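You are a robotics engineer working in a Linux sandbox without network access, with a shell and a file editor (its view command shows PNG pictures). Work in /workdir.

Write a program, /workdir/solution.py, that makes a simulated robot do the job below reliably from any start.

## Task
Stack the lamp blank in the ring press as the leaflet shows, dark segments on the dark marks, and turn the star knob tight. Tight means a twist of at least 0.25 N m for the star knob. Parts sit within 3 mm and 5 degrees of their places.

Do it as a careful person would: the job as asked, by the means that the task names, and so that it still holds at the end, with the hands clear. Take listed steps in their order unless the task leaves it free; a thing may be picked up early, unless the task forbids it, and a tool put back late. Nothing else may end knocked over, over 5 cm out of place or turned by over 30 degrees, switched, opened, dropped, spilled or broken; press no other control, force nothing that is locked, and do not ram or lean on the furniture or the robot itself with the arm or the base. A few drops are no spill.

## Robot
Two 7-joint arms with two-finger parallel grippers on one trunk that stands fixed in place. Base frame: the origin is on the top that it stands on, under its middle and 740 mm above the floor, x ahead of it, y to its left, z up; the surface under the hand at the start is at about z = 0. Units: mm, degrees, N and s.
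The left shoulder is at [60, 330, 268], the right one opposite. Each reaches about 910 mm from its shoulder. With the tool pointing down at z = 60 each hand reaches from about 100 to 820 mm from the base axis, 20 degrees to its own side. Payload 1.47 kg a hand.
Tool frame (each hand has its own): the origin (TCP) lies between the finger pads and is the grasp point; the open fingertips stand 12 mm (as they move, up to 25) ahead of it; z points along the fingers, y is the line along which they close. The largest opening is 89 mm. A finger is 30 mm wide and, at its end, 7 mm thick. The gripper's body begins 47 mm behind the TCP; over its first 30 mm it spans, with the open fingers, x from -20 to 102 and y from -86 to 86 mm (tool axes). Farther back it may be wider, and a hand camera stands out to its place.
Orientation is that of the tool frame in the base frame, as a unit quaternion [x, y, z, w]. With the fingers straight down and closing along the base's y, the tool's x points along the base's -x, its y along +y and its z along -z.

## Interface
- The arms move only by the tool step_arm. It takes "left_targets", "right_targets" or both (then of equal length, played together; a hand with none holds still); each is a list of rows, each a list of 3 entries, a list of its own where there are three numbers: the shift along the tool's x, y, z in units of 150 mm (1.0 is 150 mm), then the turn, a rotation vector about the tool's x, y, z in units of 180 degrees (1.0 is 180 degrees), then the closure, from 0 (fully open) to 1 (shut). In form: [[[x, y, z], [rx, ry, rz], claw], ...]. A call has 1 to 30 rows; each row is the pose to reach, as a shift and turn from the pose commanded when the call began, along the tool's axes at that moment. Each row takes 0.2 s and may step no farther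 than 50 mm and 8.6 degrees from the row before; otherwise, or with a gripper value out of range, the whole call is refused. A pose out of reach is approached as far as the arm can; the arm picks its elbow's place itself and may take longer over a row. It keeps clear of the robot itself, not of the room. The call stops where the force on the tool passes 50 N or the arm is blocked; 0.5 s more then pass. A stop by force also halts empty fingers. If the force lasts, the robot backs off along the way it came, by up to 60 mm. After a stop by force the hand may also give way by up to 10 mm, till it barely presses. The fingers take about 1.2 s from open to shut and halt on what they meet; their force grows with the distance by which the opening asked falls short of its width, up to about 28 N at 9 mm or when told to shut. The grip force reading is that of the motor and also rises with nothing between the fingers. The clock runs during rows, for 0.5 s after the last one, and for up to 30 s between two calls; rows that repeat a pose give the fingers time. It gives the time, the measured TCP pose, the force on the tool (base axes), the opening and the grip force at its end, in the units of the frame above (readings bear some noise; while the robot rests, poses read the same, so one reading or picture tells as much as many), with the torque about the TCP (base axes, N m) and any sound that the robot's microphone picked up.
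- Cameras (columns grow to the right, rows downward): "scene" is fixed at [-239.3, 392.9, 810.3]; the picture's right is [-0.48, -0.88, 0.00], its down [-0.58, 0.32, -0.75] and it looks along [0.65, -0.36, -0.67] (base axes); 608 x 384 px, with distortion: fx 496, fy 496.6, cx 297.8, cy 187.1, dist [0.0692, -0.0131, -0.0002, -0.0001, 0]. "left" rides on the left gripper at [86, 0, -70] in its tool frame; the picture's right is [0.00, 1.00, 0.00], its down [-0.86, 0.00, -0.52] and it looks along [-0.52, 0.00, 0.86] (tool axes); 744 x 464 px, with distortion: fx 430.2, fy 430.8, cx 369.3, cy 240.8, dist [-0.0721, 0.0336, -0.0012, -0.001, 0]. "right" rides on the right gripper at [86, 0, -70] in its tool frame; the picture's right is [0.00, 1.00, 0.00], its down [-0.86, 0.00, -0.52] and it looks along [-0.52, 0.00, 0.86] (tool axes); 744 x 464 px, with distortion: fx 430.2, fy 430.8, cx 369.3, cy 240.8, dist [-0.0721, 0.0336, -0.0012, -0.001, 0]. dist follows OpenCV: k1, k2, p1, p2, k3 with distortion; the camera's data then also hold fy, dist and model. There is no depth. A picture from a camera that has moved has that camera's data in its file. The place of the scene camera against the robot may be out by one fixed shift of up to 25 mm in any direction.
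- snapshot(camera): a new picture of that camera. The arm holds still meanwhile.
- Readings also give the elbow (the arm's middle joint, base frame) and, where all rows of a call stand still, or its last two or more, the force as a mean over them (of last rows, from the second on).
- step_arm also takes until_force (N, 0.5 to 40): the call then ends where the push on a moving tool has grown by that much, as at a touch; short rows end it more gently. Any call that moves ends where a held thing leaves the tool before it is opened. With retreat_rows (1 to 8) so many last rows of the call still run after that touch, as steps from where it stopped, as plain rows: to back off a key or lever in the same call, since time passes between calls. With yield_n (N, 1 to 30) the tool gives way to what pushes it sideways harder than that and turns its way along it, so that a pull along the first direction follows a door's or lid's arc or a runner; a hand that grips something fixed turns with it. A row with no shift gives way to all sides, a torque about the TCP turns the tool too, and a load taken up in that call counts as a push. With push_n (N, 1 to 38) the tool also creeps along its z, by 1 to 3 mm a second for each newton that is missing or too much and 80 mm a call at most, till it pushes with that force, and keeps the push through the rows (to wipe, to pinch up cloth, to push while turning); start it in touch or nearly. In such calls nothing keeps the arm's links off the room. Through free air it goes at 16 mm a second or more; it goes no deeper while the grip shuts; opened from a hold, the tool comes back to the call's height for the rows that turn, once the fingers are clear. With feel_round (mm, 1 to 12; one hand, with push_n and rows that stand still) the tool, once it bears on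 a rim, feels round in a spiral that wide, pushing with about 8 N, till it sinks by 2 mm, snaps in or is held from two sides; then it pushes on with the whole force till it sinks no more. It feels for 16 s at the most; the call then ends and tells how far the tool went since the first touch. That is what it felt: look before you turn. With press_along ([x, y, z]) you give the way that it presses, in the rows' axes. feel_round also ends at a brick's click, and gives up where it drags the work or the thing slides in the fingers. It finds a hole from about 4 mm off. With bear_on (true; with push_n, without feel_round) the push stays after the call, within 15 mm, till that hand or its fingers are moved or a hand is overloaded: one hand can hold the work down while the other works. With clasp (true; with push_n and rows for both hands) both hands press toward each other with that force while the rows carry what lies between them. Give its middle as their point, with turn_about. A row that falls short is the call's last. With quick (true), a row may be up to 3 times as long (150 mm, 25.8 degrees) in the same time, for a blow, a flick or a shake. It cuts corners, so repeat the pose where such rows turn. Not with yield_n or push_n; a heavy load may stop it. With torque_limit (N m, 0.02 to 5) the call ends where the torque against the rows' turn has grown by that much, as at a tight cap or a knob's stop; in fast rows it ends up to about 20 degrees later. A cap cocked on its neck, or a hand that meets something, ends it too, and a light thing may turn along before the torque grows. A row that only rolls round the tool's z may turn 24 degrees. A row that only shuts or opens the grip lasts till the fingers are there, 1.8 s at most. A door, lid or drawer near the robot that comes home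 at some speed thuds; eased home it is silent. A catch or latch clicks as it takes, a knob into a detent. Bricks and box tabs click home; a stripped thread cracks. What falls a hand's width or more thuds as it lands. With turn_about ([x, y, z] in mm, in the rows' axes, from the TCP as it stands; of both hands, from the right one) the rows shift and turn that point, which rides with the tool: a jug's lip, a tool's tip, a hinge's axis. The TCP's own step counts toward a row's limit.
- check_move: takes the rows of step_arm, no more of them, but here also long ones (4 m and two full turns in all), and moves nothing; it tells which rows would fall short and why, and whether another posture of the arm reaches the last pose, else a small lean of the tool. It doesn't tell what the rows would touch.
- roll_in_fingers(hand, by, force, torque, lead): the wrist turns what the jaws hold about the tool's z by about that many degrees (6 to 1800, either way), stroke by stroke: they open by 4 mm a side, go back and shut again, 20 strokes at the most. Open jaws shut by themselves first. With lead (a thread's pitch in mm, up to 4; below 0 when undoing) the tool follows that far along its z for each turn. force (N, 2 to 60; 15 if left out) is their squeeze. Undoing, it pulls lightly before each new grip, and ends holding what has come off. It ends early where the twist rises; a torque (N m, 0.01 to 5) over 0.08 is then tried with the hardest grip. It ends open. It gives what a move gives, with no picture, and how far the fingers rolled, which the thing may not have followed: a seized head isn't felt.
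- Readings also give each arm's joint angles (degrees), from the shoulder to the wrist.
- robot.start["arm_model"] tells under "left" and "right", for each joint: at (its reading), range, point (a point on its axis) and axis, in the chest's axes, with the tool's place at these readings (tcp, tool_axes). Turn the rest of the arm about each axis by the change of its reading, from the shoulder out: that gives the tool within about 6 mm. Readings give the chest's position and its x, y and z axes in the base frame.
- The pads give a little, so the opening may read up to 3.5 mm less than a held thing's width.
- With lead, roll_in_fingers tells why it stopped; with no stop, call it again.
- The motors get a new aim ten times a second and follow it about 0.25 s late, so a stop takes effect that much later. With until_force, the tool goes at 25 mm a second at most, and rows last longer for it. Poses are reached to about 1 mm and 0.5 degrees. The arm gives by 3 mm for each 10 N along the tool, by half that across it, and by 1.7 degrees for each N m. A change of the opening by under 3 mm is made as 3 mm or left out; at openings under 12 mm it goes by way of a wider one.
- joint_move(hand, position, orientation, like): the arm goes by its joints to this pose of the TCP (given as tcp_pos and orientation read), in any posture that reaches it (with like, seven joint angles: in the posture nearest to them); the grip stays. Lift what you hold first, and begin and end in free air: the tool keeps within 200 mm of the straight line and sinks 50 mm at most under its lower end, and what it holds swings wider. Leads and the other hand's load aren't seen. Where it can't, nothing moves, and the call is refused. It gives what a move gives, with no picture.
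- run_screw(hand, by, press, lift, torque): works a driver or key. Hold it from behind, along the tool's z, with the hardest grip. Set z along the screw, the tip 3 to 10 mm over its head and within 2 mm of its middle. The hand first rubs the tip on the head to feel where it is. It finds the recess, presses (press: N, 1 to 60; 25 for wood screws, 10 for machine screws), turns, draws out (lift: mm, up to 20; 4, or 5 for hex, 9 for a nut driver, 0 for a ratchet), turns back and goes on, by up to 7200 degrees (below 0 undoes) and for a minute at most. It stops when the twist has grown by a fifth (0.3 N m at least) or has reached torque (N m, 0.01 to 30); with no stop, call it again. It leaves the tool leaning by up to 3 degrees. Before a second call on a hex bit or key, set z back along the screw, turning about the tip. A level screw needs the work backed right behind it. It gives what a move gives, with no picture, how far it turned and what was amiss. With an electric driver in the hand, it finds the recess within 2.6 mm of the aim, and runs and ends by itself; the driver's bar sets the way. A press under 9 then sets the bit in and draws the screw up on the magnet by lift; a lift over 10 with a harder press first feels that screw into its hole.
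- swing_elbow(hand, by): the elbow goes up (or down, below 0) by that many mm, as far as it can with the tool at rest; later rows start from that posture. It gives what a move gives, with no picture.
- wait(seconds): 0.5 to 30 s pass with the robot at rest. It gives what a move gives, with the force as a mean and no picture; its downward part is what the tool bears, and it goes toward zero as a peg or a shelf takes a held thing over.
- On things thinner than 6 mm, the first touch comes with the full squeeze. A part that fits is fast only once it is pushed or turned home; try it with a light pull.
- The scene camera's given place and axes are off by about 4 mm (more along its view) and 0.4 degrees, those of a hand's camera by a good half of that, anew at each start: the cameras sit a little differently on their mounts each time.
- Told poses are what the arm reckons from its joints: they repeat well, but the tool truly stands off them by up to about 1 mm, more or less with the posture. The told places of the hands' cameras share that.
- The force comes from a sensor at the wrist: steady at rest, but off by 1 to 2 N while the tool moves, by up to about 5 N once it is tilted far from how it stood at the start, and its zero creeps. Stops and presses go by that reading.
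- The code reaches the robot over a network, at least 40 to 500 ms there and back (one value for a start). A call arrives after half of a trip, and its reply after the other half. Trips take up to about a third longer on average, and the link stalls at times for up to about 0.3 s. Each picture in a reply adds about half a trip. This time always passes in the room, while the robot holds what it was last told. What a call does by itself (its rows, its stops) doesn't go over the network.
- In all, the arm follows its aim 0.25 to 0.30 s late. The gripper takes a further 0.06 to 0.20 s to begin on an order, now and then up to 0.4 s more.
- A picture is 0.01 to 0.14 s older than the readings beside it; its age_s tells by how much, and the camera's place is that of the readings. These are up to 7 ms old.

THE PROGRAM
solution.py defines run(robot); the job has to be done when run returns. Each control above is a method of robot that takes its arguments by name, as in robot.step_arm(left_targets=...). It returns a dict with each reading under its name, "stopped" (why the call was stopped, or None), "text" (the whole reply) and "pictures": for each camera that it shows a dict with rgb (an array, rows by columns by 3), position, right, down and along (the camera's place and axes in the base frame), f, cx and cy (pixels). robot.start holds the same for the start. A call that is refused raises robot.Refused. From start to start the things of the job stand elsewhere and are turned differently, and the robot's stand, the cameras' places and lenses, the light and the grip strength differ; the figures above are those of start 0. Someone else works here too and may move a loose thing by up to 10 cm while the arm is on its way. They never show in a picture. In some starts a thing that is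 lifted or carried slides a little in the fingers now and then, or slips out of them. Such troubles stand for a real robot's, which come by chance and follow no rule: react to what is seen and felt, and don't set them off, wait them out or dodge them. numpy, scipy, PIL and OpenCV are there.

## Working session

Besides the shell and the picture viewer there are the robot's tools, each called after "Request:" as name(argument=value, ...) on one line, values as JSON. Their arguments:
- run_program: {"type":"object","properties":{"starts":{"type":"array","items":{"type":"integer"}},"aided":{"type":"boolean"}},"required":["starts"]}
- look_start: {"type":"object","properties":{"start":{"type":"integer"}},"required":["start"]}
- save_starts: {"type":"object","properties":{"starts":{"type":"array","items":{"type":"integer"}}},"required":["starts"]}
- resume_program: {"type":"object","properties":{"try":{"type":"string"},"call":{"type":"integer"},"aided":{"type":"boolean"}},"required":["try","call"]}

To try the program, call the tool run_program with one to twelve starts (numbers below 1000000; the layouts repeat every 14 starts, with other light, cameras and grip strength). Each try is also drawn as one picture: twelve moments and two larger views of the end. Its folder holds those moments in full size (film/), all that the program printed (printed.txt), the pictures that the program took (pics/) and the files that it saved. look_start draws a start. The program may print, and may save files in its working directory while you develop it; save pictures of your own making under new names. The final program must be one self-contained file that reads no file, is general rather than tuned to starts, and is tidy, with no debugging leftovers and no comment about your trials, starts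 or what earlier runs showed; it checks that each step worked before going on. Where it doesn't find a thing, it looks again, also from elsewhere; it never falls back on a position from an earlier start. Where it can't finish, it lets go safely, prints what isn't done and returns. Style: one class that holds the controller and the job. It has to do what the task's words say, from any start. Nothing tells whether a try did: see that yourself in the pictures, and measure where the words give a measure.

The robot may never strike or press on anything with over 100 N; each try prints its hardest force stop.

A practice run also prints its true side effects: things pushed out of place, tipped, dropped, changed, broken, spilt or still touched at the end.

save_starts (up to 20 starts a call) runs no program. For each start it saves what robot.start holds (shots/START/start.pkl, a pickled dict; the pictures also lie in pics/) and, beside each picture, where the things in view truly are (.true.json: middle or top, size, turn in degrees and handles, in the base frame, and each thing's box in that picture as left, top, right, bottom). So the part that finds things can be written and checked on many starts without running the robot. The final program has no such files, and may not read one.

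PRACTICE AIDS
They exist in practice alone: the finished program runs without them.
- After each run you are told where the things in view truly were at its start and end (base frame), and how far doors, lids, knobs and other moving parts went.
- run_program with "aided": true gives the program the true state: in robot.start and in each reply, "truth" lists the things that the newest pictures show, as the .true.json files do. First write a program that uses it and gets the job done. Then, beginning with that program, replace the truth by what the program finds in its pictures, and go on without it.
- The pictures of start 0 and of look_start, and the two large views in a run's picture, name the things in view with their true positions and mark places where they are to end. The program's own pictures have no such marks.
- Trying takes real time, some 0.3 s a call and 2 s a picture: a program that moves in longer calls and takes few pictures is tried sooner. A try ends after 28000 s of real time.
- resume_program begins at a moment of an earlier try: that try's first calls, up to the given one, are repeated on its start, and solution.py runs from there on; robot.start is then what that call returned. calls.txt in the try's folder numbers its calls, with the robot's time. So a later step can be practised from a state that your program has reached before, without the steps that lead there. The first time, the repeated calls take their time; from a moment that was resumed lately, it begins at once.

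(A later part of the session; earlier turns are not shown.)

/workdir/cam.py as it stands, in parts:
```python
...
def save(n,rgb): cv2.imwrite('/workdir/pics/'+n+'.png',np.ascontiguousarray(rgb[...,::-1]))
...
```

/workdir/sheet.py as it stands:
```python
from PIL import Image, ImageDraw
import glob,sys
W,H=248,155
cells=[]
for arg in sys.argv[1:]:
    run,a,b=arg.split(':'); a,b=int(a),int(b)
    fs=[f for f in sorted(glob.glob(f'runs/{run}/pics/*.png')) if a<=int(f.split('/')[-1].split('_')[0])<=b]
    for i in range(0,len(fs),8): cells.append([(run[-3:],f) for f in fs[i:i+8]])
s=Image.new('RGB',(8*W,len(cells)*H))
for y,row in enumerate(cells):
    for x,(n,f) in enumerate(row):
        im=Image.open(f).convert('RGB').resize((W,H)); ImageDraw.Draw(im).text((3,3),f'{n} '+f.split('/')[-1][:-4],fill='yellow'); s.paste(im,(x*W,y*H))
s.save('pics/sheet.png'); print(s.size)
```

View /workdir/pics/rings54.png

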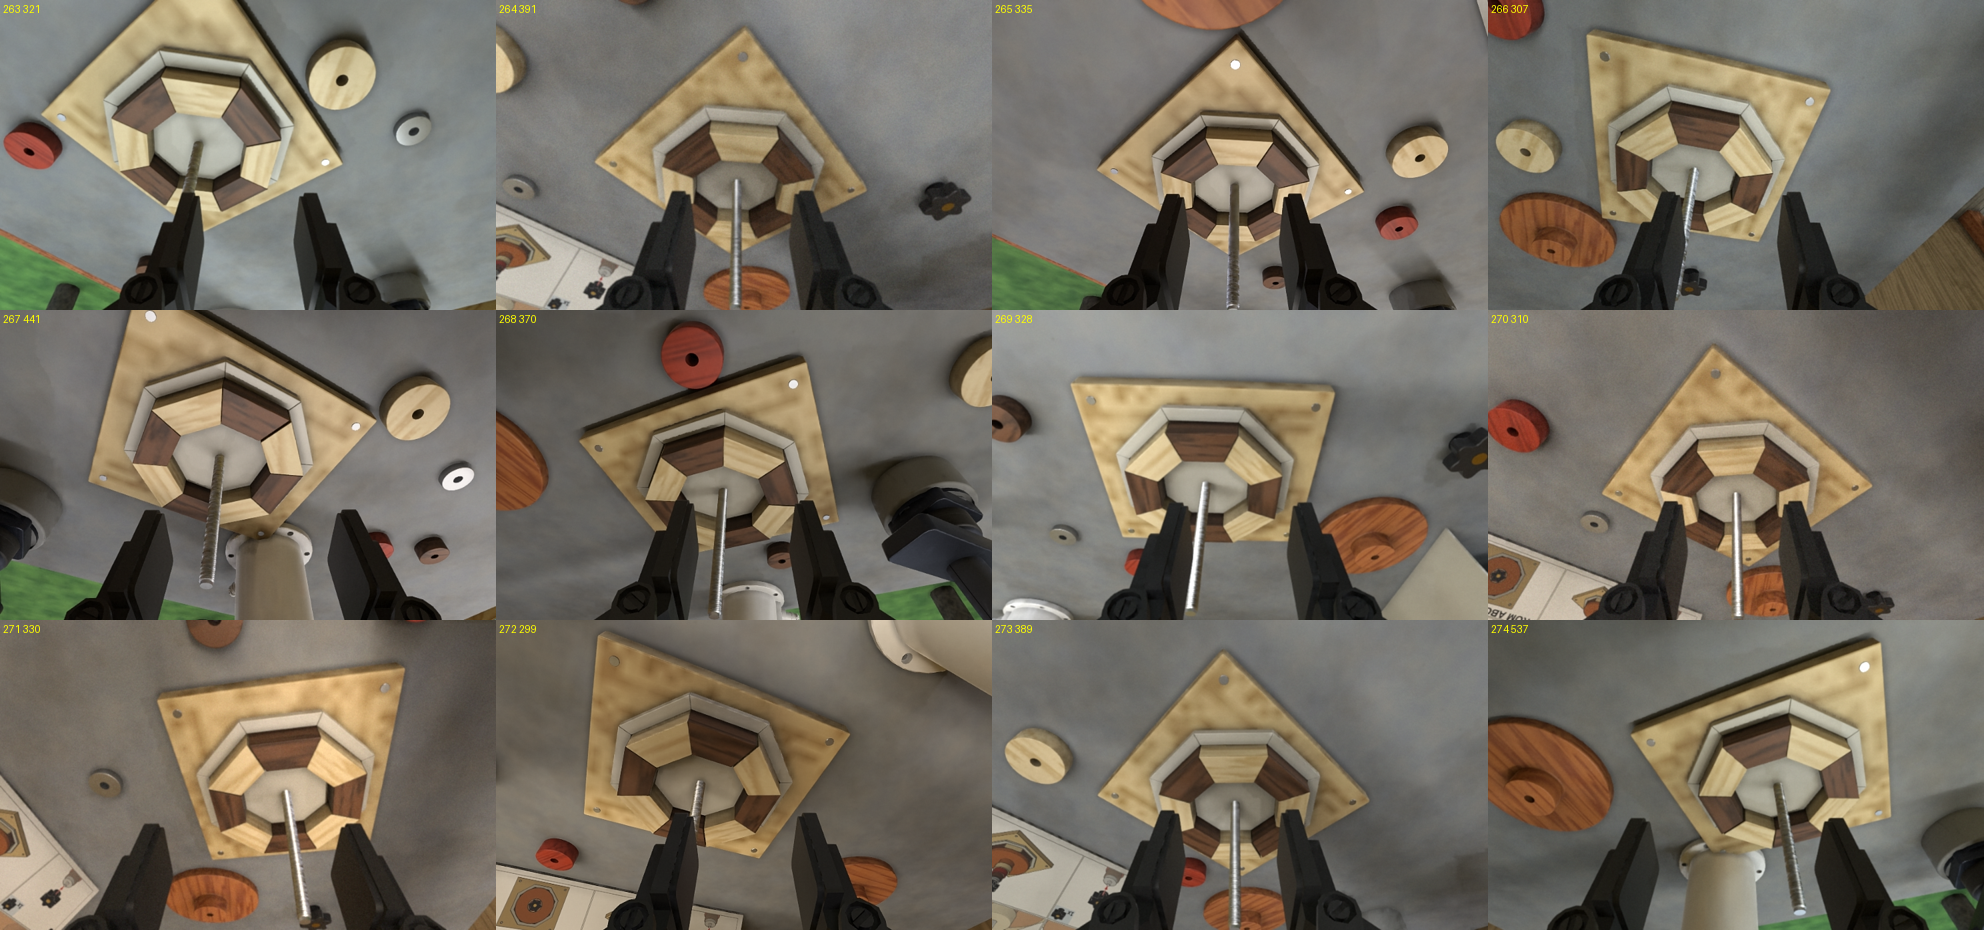

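View /workdir/pics/sheetA.png

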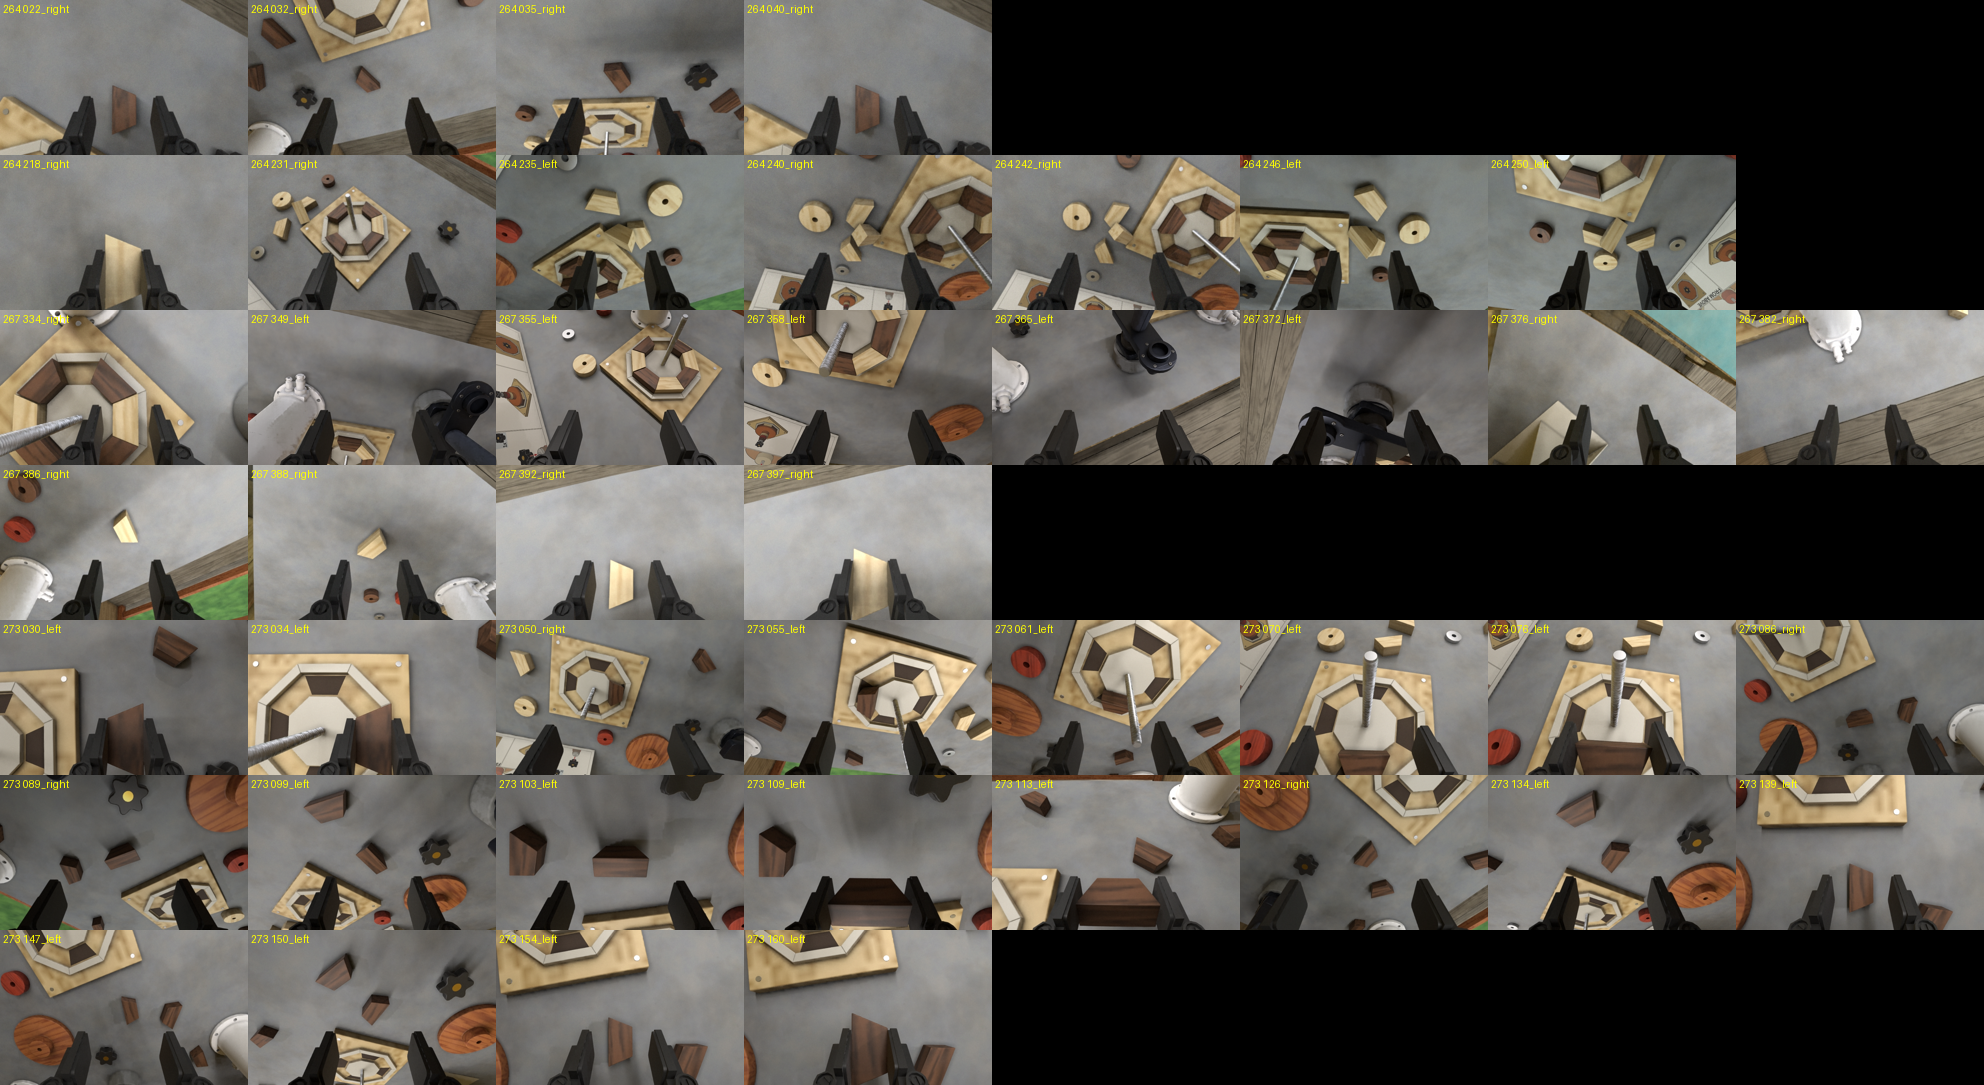

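View /workdir/pics/sheetB.png

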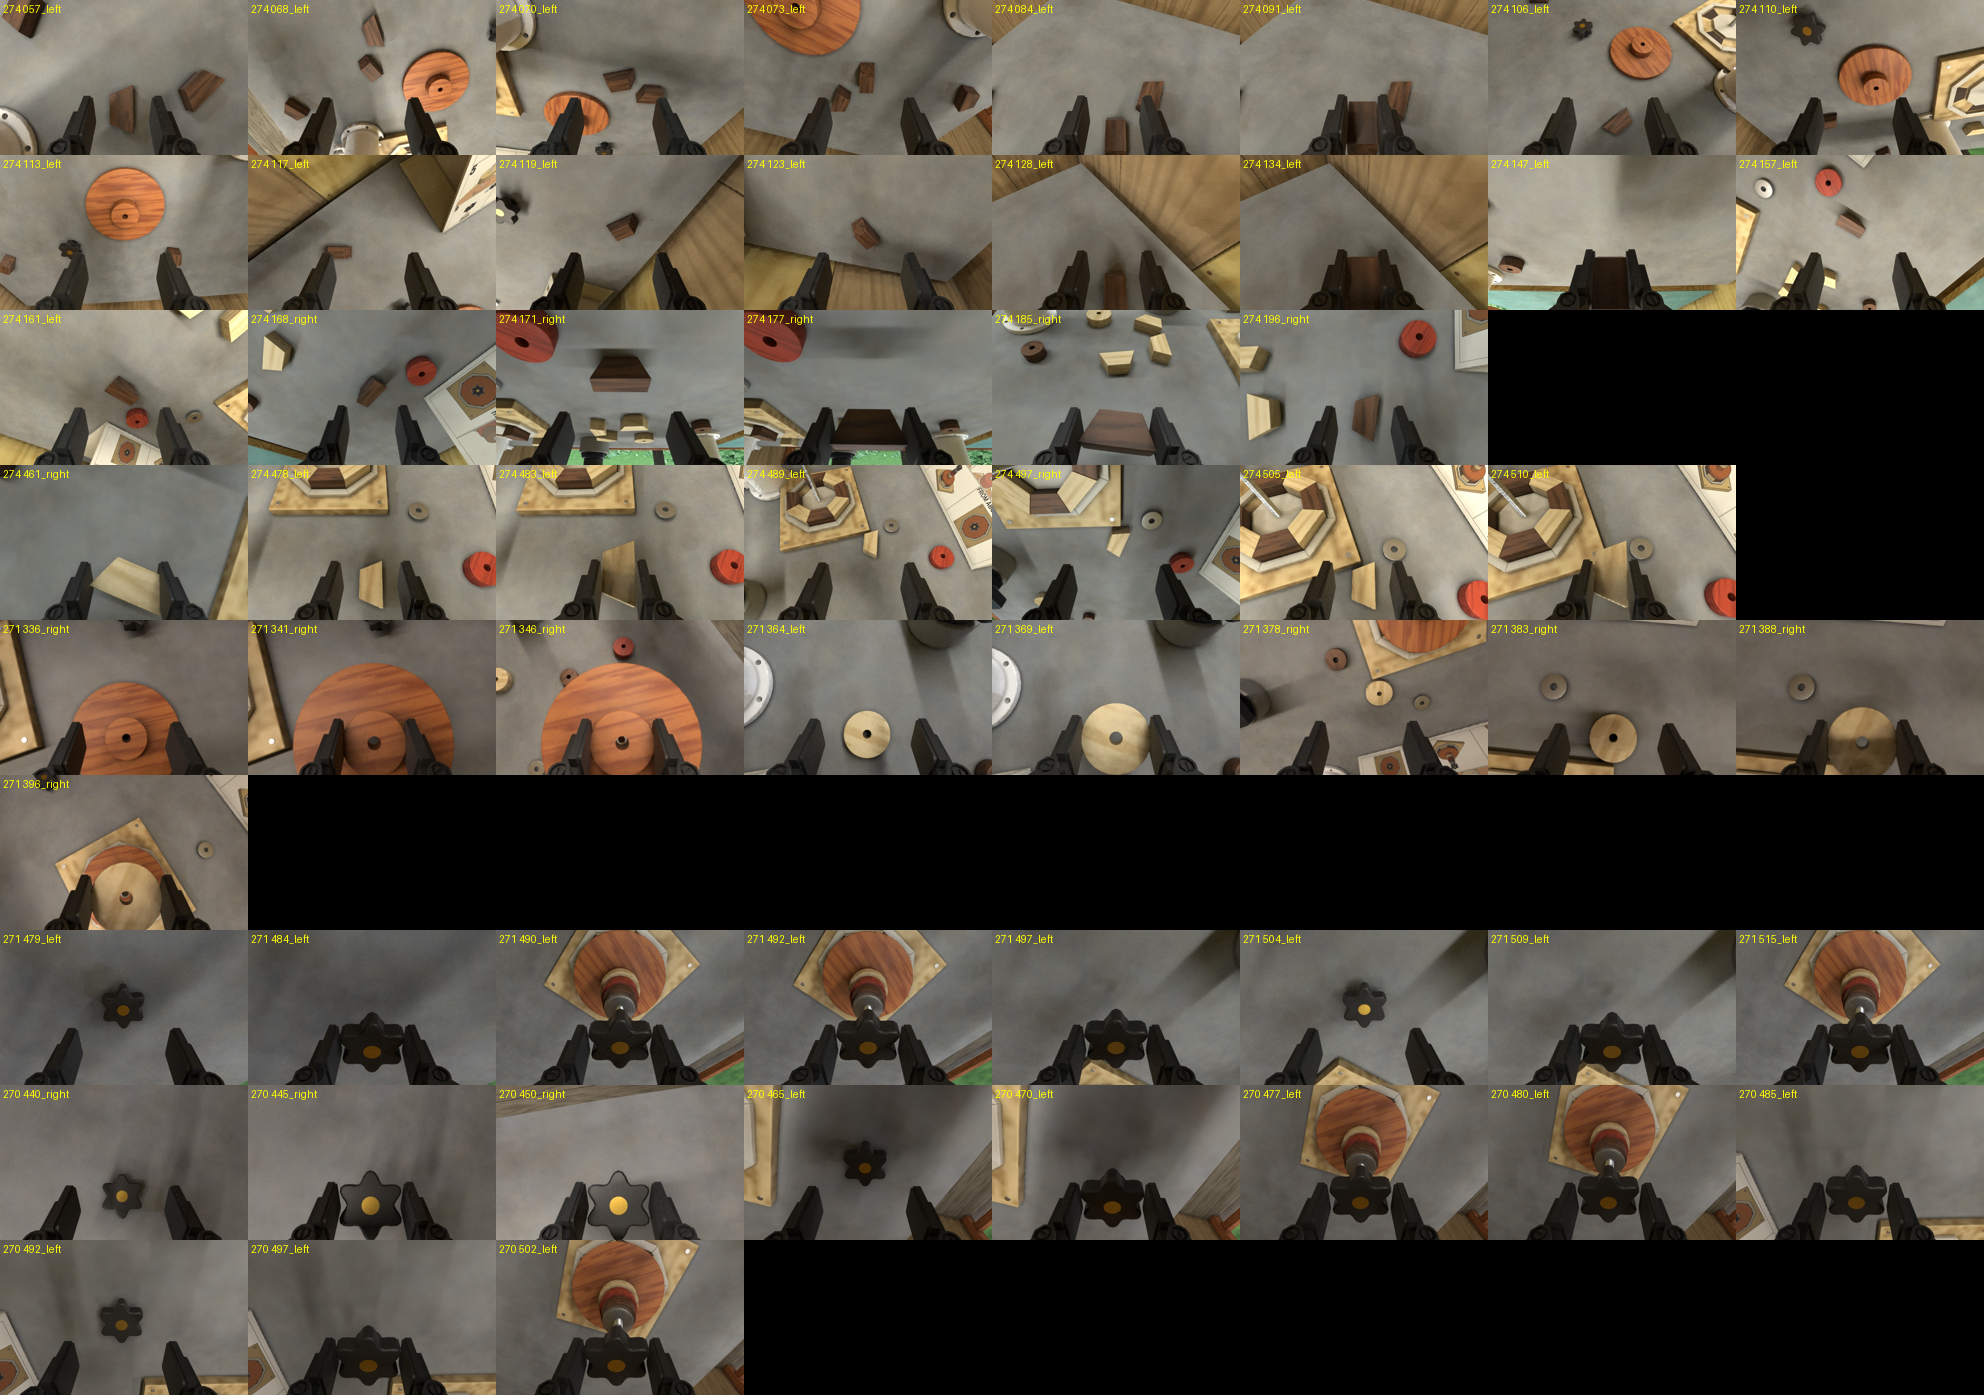

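```bash
cd /workdir; python3 sheet.py 054_start263:150:190 054_start264:60:110 054_start265:45:85 054_start265:265:325 054_start265:455:515 054_start272:150:195 054_start273:520:590 054_start269:270:315 054_start269:450:560; cp pics/sheet.png pics/sheetC.png
python3 - <<'E'
from PIL import Image, ImageDraw
import glob
W,H=496,310
s=Image.new('RGB',(4*W,3*H))
for i,n in enumerate(range(263,275)):
    f=sorted(glob.glob(f'/workdir/runs/054_start{n}/film/*.png'))[-1]
    im=Image.open(f).convert('RGB').resize((W,H)); ImageDraw.Draw(im).text((3,20),f'{n}',fill='yellow'); s.paste(im,(i%4*W,i//4*H))
s.save('/workdir/pics/ends54.png')
E
```

```text
(1984, 1705)
```

View /workdir/pics/sheetC.png

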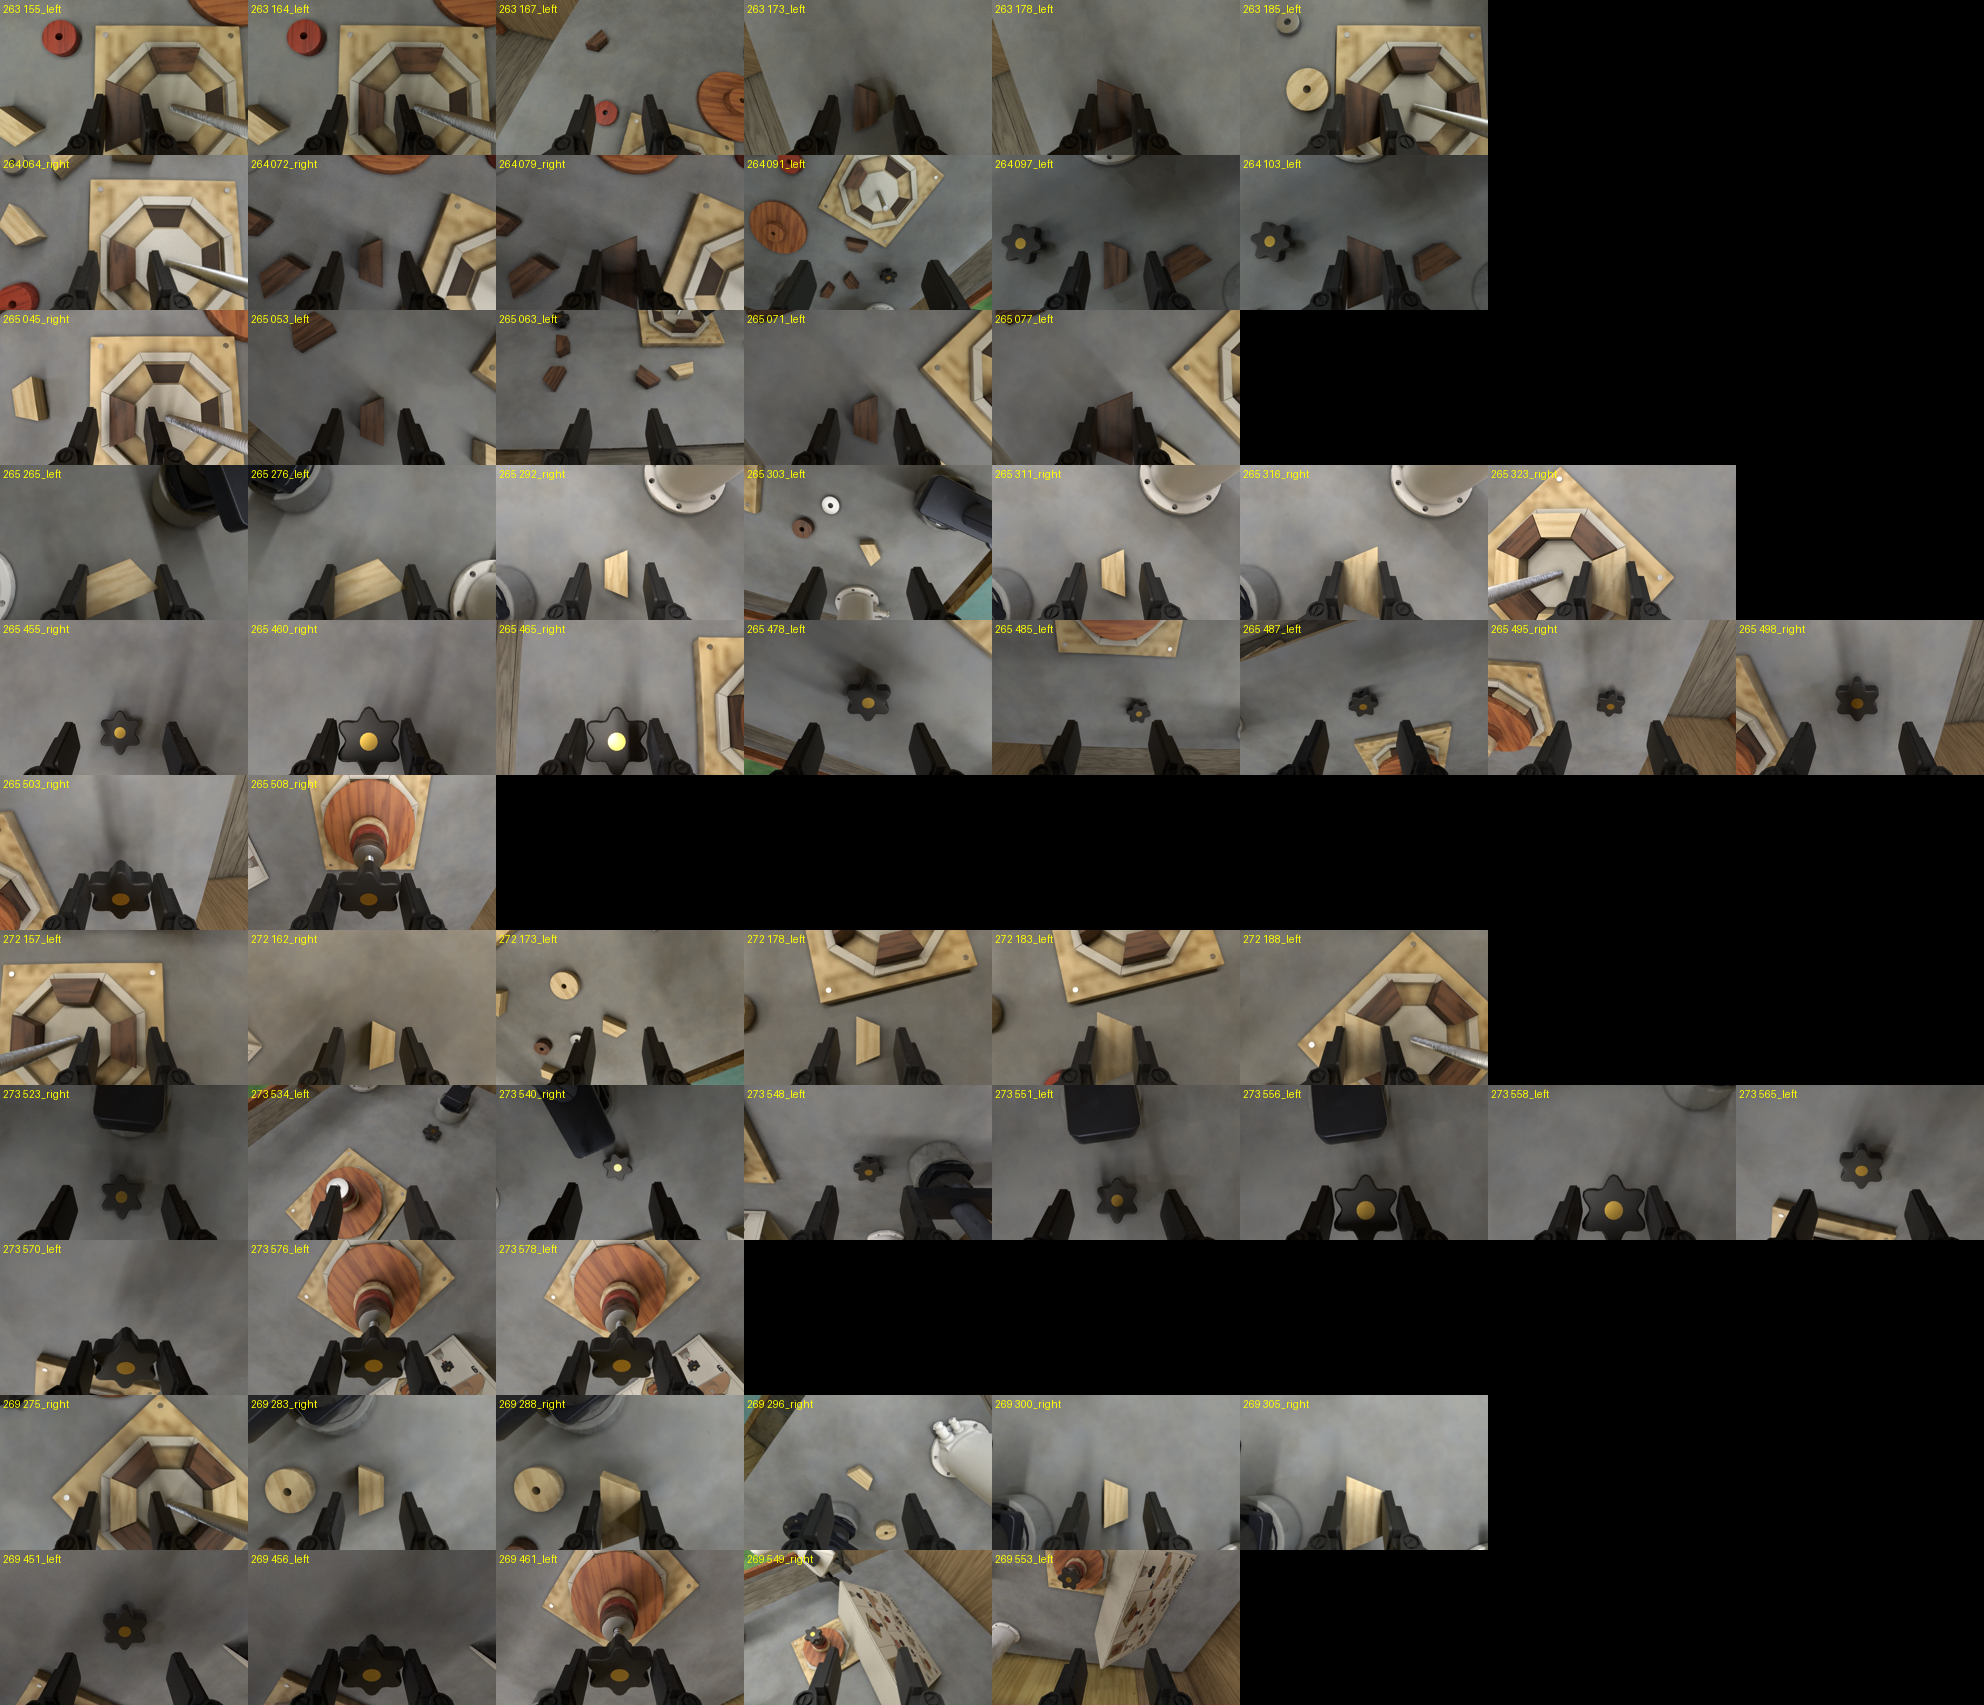

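View /workdir/pics/ends54.png

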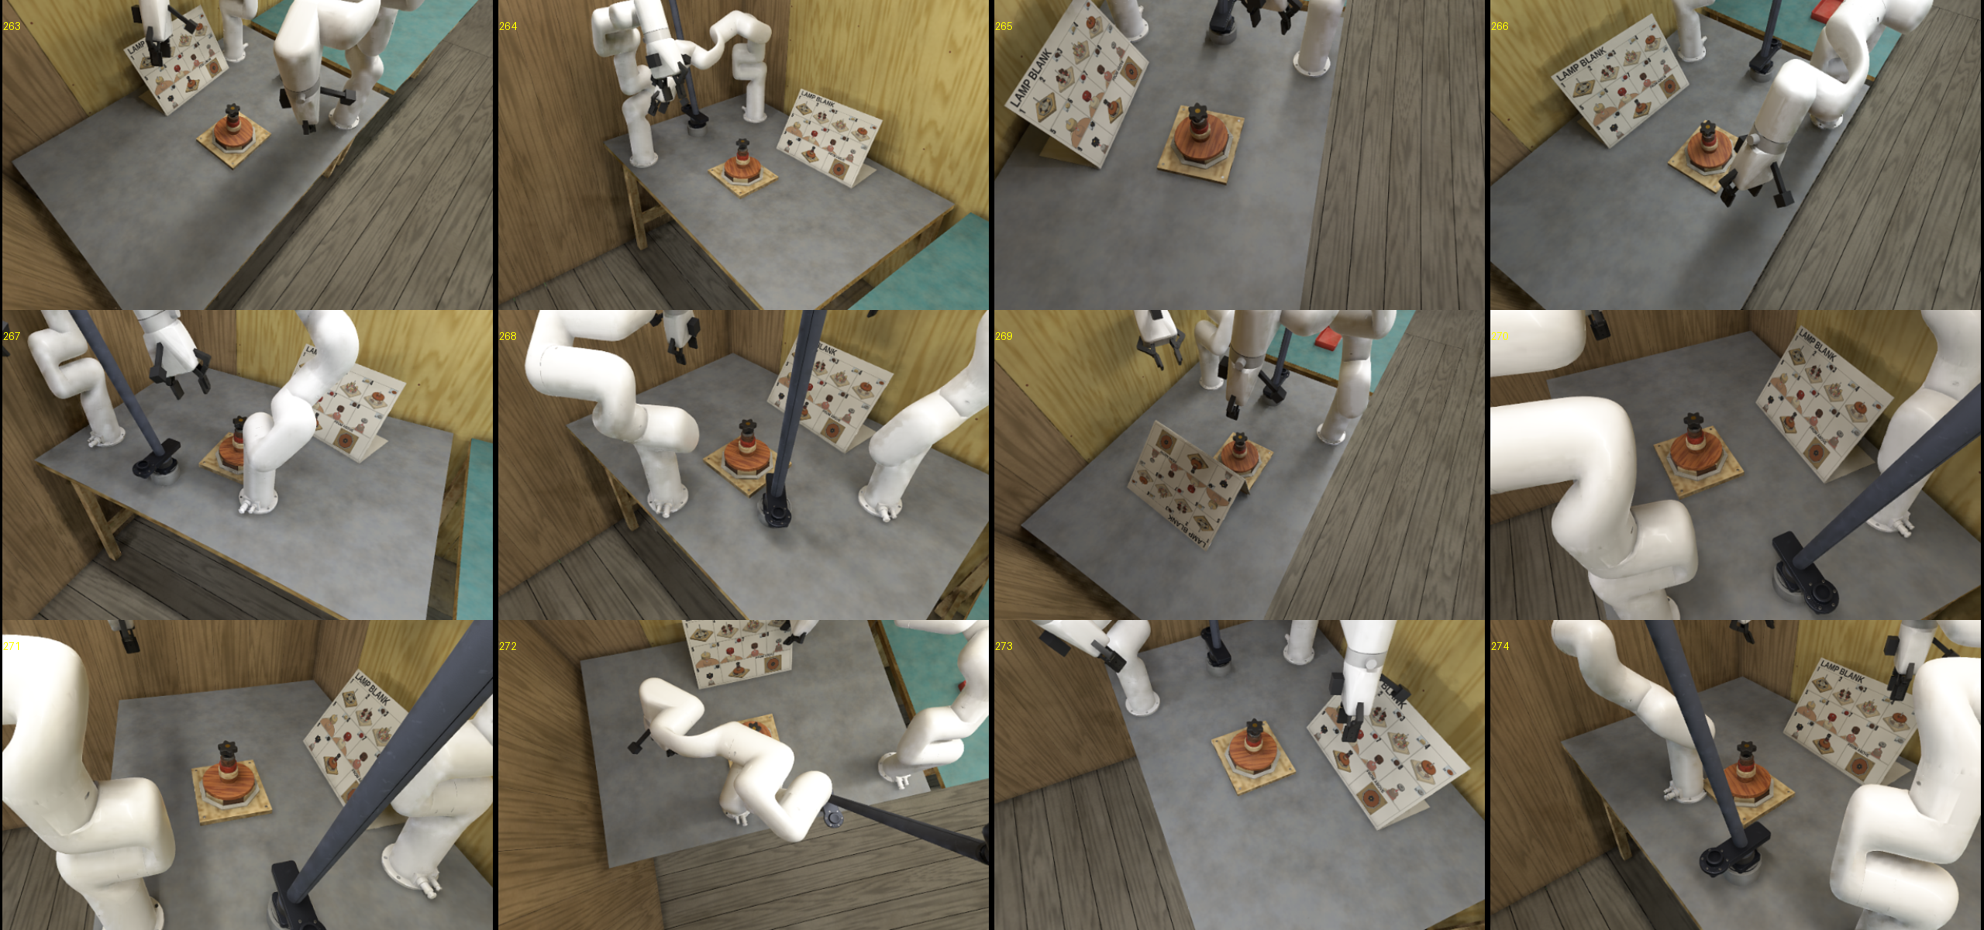

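```bash
cd /workdir; p(){ echo "== $1"; sed -n "$2,$3p" runs/054_start$1/calls.txt | tr '\n' ';'; echo; }; p 264 20 47; p 265 51 78; p 265 288 316; p 265 470 490; p 272 158 184; p 273 510 540; grep -n "def pick" -A62 src/g_work.py | head -150
```

```text
== 264
20 39.0 s step_arm;21 40.4 s step_arm;22 41.7 s step_arm;23 43.5 s step_arm;24 47.9 s joint_move;25 50.5 s joint_move;26 50.6 s snapshot;27 56.6 s joint_move;28 56.7 s snapshot;29 64.2 s step_arm;30 65.6 s joint_move;31 67.0 s joint_move;32 67.1 s snapshot;33 68.0 s step_arm;34 70.9 s step_arm;35 72.3 s step_arm;36 74.4 s step_arm;37 74.5 s snapshot;38 77.0 s joint_move;39 78.1 s joint_move;40 79.1 s joint_move;41 80.6 s joint_move;42 81.6 s step_arm;43 81.7 s snapshot;44 83.4 s step_arm;45 84.8 s step_arm;46 88.0 s step_arm;47 90.0 s step_arm;
== 265
51 90.0 s step_arm;52 91.7 s joint_move;53 93.0 s joint_move;54 94.7 s joint_move;55 96.2 s joint_move;56 96.3 s snapshot;57 97.2 s step_arm;58 100.1 s step_arm;59 101.5 s step_arm;60 103.3 s step_arm;61 103.3 s snapshot;62 106.5 s joint_move;63 107.6 s joint_move;64 109.1 s joint_move;65 110.3 s joint_move;66 111.2 s joint_move;67 112.0 s joint_move;68 112.9 s joint_move;69 113.9 s joint_move;70 114.9 s step_arm;71 114.9 s snapshot;72 116.7 s step_arm;73 118.1 s step_arm;74 121.2 s step_arm;75 123.2 s step_arm;76 126.0 s step_arm;77 127.2 s step_arm;78 128.6 s step_arm;
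== 265
288 466.0 s step_arm;289 469.2 s joint_move;290 471.8 s joint_move;291 471.9 s snapshot;292 475.3 s step_arm;293 477.2 s joint_move;294 477.3 s snapshot;295 478.3 s step_arm;296 481.1 s step_arm;297 483.0 s step_arm;298 484.8 s step_arm;299 484.9 s snapshot;300 487.3 s joint_move;301 488.4 s joint_move;302 489.6 s joint_move;303 490.4 s step_arm;304 490.5 s snapshot;305 492.2 s step_arm;306 495.4 s step_arm;307 501.0 s step_arm;308 504.2 s step_arm;309 505.5 s step_arm;310 508.5 s step_arm;311 509.3 s step_arm;312 512.7 s step_arm;313 514.1 s joint_move;314 515.2 s joint_move;315 516.5 s joint_move;316 516.6 s snapshot;
== 265
470 778.3 s step_arm;471 779.5 s step_arm;472 782.3 s step_arm;473 783.1 s step_arm;474 785.0 s step_arm;475 788.3 s step_arm;476 789.5 s step_arm;477 792.3 s step_arm;478 793.1 s step_arm;479 795.0 s step_arm;480 797.9 s step_arm;481 799.5 s step_arm;482 802.3 s step_arm;483 803.1 s step_arm;484 805.0 s step_arm;485 808.7 s step_arm;486 809.9 s step_arm;487 812.7 s step_arm;488 813.5 s step_arm;489 815.4 s step_arm;490 818.6 s step_arm;
== 272
158 251.9 s step_arm;159 253.9 s step_arm;160 256.9 s step_arm;161 258.1 s step_arm;162 259.6 s step_arm;163 259.6 s snapshot;164 260.7 s step_arm;165 264.5 s step_arm;166 266.2 s joint_move;167 267.8 s joint_move;168 269.2 s joint_move;169 270.7 s joint_move;170 270.8 s snapshot;171 271.9 s step_arm;172 274.7 s step_arm;173 276.1 s step_arm;174 277.9 s step_arm;175 277.9 s snapshot;176 281.0 s joint_move;177 282.1 s joint_move;178 283.0 s joint_move;179 284.0 s joint_move;180 285.0 s joint_move;181 286.4 s joint_move;182 288.2 s step_arm;183 288.3 s snapshot;184 289.8 s step_arm;
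== 273
510 958.8 s step_arm;511 960.7 s step_arm;512 962.5 s joint_move;513 962.6 s snapshot;514 963.7 s step_arm;515 966.5 s step_arm;516 968.5 s step_arm;517 970.4 s step_arm;518 970.6 s snapshot;519 973.0 s joint_move;520 974.1 s joint_move;521 975.4 s joint_move;522 976.5 s step_arm;523 976.6 s snapshot;524 978.5 s step_arm;525 978.6 s snapshot;526 982.2 s step_arm;527 983.1 s step_arm;528 985.8 s step_arm;529 988.7 s step_arm;530 990.7 s step_arm;531 991.9 s step_arm;532 994.8 s step_arm;533 995.7 s step_arm;534 997.7 s step_arm;535 1000.5 s step_arm;536 1001.8 s step_arm;537 1004.8 s step_arm;538 1005.6 s step_arm;539 1007.6 s step_arm;540 1010.5 s step_arm;
230:    def pick(self, plan):
231-        """Takes a part as planned, after a last look at it; tells whether the hand holds it."""
232-        hand, part, grip = plan.hand, plan.part, plan.grip
233-        self.set_jaws(hand, grip.width + plan.play)
234-        index = self.travel(hand, plan)
235-        if index is None:
236-            return False
237-        away = np.subtract(*plan.ways[plan.index[index]])[:3, 3]
238-        view = self.look(hand)
239-        self.take_stock([view])
240-        if on_table(part.frame) and part.seen_in is not view.told:
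241-            self.forget(part)
242-            return False
243-        hover = self.tool(hand)
244-        tool = min((frame @ grip.tool for frame in like_poses(part, 2)), key=lambda tool: turn_between(tool, hover))
245-        bodies = self.neighbours(part) + self.stack_bodies()
246-        if apart(shifted(tool, away), hover) > 18 or turn_between(tool, hover) > 14 or hand_gap(
247-                [hover, shifted(tool, 0.65 * away), tool], hand_points(self.opening(hand)), bodies) < 1:
248-            return False
249-        posture, load = self.joints(hand), load_of(hand, part.kind, grip)
250-        self.slide(hand, shifted(tool, 0.65 * away))
251-        if self.slide(hand, tool, step=4, until_force=6):
252-            self.set_jaws(hand, 0)
253-            load.frame[::2, 3] = (inverse(self.tool(hand)) @ tool @ load.frame)[::2, 3]
254-            self.held, load.first = load, load.frame
255-        self.loose = without(self.loose, part)
256-        if not (self.held and self.holds()):
257-            self.lose(load, grip.width + plan.play)
258-            self.mishaps.append((hand, posture))
259-        self.slide(hand, shifted(tool, away), step=12)
260-        return self.held is not None and self.check_hold() is not None
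261-
262-    def check_hold(self):
263-        """Looks how the held part lies in the fingers. Gives the view, or None if the part is gone."""
264-        if not self.holds():
265-            return self.lose(self.held)
266-        view = self.look(self.held.hand)
267-        frame = fit_hold(view, self.held.kind, self.held.frame) if tilt_of(self.held.rest) < 1 else None
268-        self.held.frame = self.held.frame if frame is None else frame
269-        return view
270-
271-    def lose(self, load, opening=60):
272-        """Notes that the part which a hand should hold is astray near it; the next few looks are for that part."""
273-        self.held, self.astray, self.lost_at = None, 4, self.tool(load.hand) @ load.frame
274-        self.suspect(self.lost_at[:3, 3], 200)
275-        self.set_jaws(load.hand, opening)
276-
277-    def sight_press(self, view):
278-        """The press as a near view shows it, which is what counts for a part seen in the same view.
279-        The mean of these sightings becomes the press's known place."""
280-        mask = mask_without(view, press_solids(self.press)[2:])
281-        blank_part([view], [mask], self.held.kind, self.tool(self.held.hand) @ self.held.frame, 6)
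282-        for part in self.stack:
283-            blank_part([view], [mask], part.kind, part.frame, 5)
284-        frame, share, count = fit_edges([view], [mask], press_edges(), self.press, ON_TABLE_NEAR, (8, 6, 4, 3, 2, 2))
285-        if share < 0.5 or count < 25:
286-            return self.press
287-        self.sightings.append(frame[:2, 3])
288-        self.press = flat_pose(*np.median(self.sightings, 0), yaw_of(self.press))
289-        return frame
290-
291-    def aim(self, over):
292-        """Holds the part at a pose and looks, until its hold is known. Gives the last view, or None if it is gone."""
```

```bash
cd /workdir; cat > al54.py <<'E'
import glob,sys
def show(n,pic,after=8):
    r=f'runs/054_start{n}'
    fs=sorted({int(f.split('/')[-1].split('_')[0]) for f in glob.glob(r+'/pics/*.png')})
    fs=[k for k in fs if k>0]
    calls=[l.split() for l in open(r+'/calls.txt')]
    snaps=[i for i,c in enumerate(calls) if c[-1]=='snapshot']
    i=snaps[fs.index(pic)] if len(snaps)==len(fs) else None
    if i is None: print(n,'count',len(snaps),len(fs)); return
    print(n,pic,'call',calls[i][0],' '.join(f"{calls[k][-1][:5]}+{float(calls[k][1])-float(calls[k-1][1]):.1f}" for k in range(i+1,i+1+after)))
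for n,p in [(264,22),(264,40),(265,53),(265,71),(265,292),(265,311),(265,478),(265,498),(272,162),(272,178),(273,523),(273,551),(273,139),(273,154),(274,57)]: show(n,p)
E
python3 al54.py; grep -n "def slide" -A32 src/f_job.py; grep -n "def holds" -A10 src/*.py; grep -n "def set_jaws" -A16 src/*.py
```

```text
264 22 call 18 step_+0.9 step_+2.7 step_+1.4 step_+1.3 step_+1.8 joint+4.4 joint+2.6 snaps+0.1
264 40 call 32 step_+0.9 step_+2.9 step_+1.4 step_+2.1 snaps+0.1 joint+2.5 joint+1.1 joint+1.0
265 53 call 42 step_+1.0 step_+2.8 step_+1.6 step_+1.6 step_+1.8 joint+2.4 joint+1.4 snaps+0.0
265 71 call 56 step_+0.9 step_+2.9 step_+1.4 step_+1.8 snaps+0.0 joint+3.2 joint+1.1 joint+1.5
265 292 call 250 step_+1.1 step_+3.7 step_+1.4 step_+1.7 step_+1.8 joint+4.4 joint+1.4 joint+1.9
265 311 call 268 step_+1.0 step_+2.8 step_+2.2 step_+1.8 snaps+0.1 joint+2.4 joint+1.3 joint+1.2
265 478 call 426 step_+0.9 step_+2.8 step_+2.0 step_+1.7 step_+1.8 joint+3.5 snaps+0.0 joint+5.5
265 498 call 445 step_+1.1 step_+2.7 step_+2.1 step_+1.8 snaps+0.1 joint+2.6 joint+1.1 joint+1.1
272 162 call 132 step_+1.2 step_+2.8 step_+1.7 step_+1.6 step_+1.8 joint+3.0 joint+1.2 joint+1.6
272 178 call 146 step_+1.0 step_+3.1 step_+1.4 step_+1.9 snaps+0.0 joint+2.6 joint+1.5 step_+1.0
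273 523 call 472 step_+1.0 step_+2.9 step_+2.0 step_+1.7 step_+1.7 joint+4.1 joint+1.2 joint+1.8
273 551 call 499 step_+1.0 step_+2.9 step_+2.0 step_+1.9 snaps+0.1 joint+2.4 snaps+0.2 step_+4.2
273 139 call 113 step_+1.8 step_+3.7 step_+1.4 step_+1.6 step_+1.9 joint+3.7 snaps+0.2 joint+5.3
273 154 call 126 step_+1.0 step_+2.9 step_+1.5 step_+2.0 snaps+0.2 joint+3.2 joint+1.2 joint+1.1
274 57 call 44 step_+1.7 step_+3.0 step_+1.8 step_+2.3 step_+2.3 joint+3.8 joint+2.2 snaps+0.5
61:    def slide(self, hand, *goals, step=25.0, **stops):
62-        """Moves the tool straight through some poses; tells whether it got there without a stop."""
63-        self.state = self.robot.step_arm(**{hand + '_targets': self.rows_to(hand, goals, step)[:30]}, **stops)
64-        return not self.state['stopped'] and norm(self.tool(hand)[:3, 3] - goals[-1][:3, 3]) < 4
65-
66-    def roll(self, hand, by, step=21.0, **stops):
67-        """Turns the tool about its own z, which is clockwise where it points down."""
68-        angles = np.linspace(0, by, int(abs(by) / step) + 2)[1:]
69-        rows = [[[0, 0, 0], [0, 0, angle / 180], self.closure[hand]] for angle in angles]
70-        self.state = self.robot.step_arm(**{hand + '_targets': rows}, **stops)
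71-
72-    def set_jaws(self, hand, opening):
73-        self.closure[hand] = float(np.clip(1 - opening / FULL_OPENING, 0, 1))
74-        self.state = self.robot.step_arm(**{hand + '_targets': [[[0, 0, 0], [0, 0, 0], self.closure[hand]]]})
75-
76-    def leans(self, hand):
77-        """Whether the last move has left an arm bearing on something."""
78-        def told():
79-            return any(line.startswith(f'the {hand} ') and 'leant' in line for line in self.state['text'].splitlines())
80-
81-        if told():
82-            self.state = self.robot.wait(seconds=0.5)
83-        return told()
84-
85-    def swing(self, hand, joints, splits=3):
86-        """One move by the joints, made in halves if it is refused, and taken back if it ends against something.
87-        Tells whether the arm came to stand as planned."""
88-        start, goal = self.joints(hand), tool_pose(hand, joints)
89-        try:
90-            self.state = self.robot.joint_move(hand=hand, position=list(goal[:3, 3]), like=list(joints),
91-                                               orientation=list(Rotation.from_matrix(goal[:3, :3]).as_quat()))
92-        except self.robot.Refused:
93-            return splits > 0 and all(self.swing(hand, end, splits - 1) for end in ((start + joints) / 2, joints))
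src/g_work.py:211:    def holds(self):
src/g_work.py-212-        return 0.91 * self.held.width < self.opening(self.held.hand) < self.held.width + 3
src/g_work.py-213-
src/g_work.py-214-    def touch_down(self, hand, goal, force=4.0, beyond=3.5):
src/g_work.py-215-        """Lowers the tool to somewhat beyond a pose, the last of the way slowly, till it touches.
src/g_work.py-216-        Gives how far above the pose it stopped."""
src/g_work.py-217-        if self.tool(hand)[2, 3] < goal[2, 3] + 13 or self.slide(hand, raised(goal, 11), step=4, until_force=force + 4):
src/g_work.py-218-            self.slide(hand, raised(goal, -beyond), step=1.2, until_force=force)
src/g_work.py-219-        return self.tool(hand)[2, 3] - goal[2, 3]
src/g_work.py-220-
src/g_work.py-221-    def feel_round(self, hand, width):
src/f_job.py:72:    def set_jaws(self, hand, opening):
src/f_job.py-73-        self.closure[hand] = float(np.clip(1 - opening / FULL_OPENING, 0, 1))
src/f_job.py-74-        self.state = self.robot.step_arm(**{hand + '_targets': [[[0, 0, 0], [0, 0, 0], self.closure[hand]]]})
src/f_job.py-75-
src/f_job.py-76-    def leans(self, hand):
src/f_job.py-77-        """Whether the last move has left an arm bearing on something."""
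src/f_job.py-78-        def told():
src/f_job.py-79-            return any(line.startswith(f'the {hand} ') and 'leant' in line for line in self.state['text'].splitlines())
src/f_job.py-80-
src/f_job.py-81-        if told():
src/f_job.py-82-            self.state = self.robot.wait(seconds=0.5)
src/f_job.py-83-        return told()
src/f_job.py-84-
src/f_job.py-85-    def swing(self, hand, joints, splits=3):
src/f_job.py-86-        """One move by the joints, made in halves if it is refused, and taken back if it ends against something.
src/f_job.py-87-        Tells whether the arm came to stand as planned."""
src/f_job.py-88-        start, goal = self.joints(hand), tool_pose(hand, joints)
```

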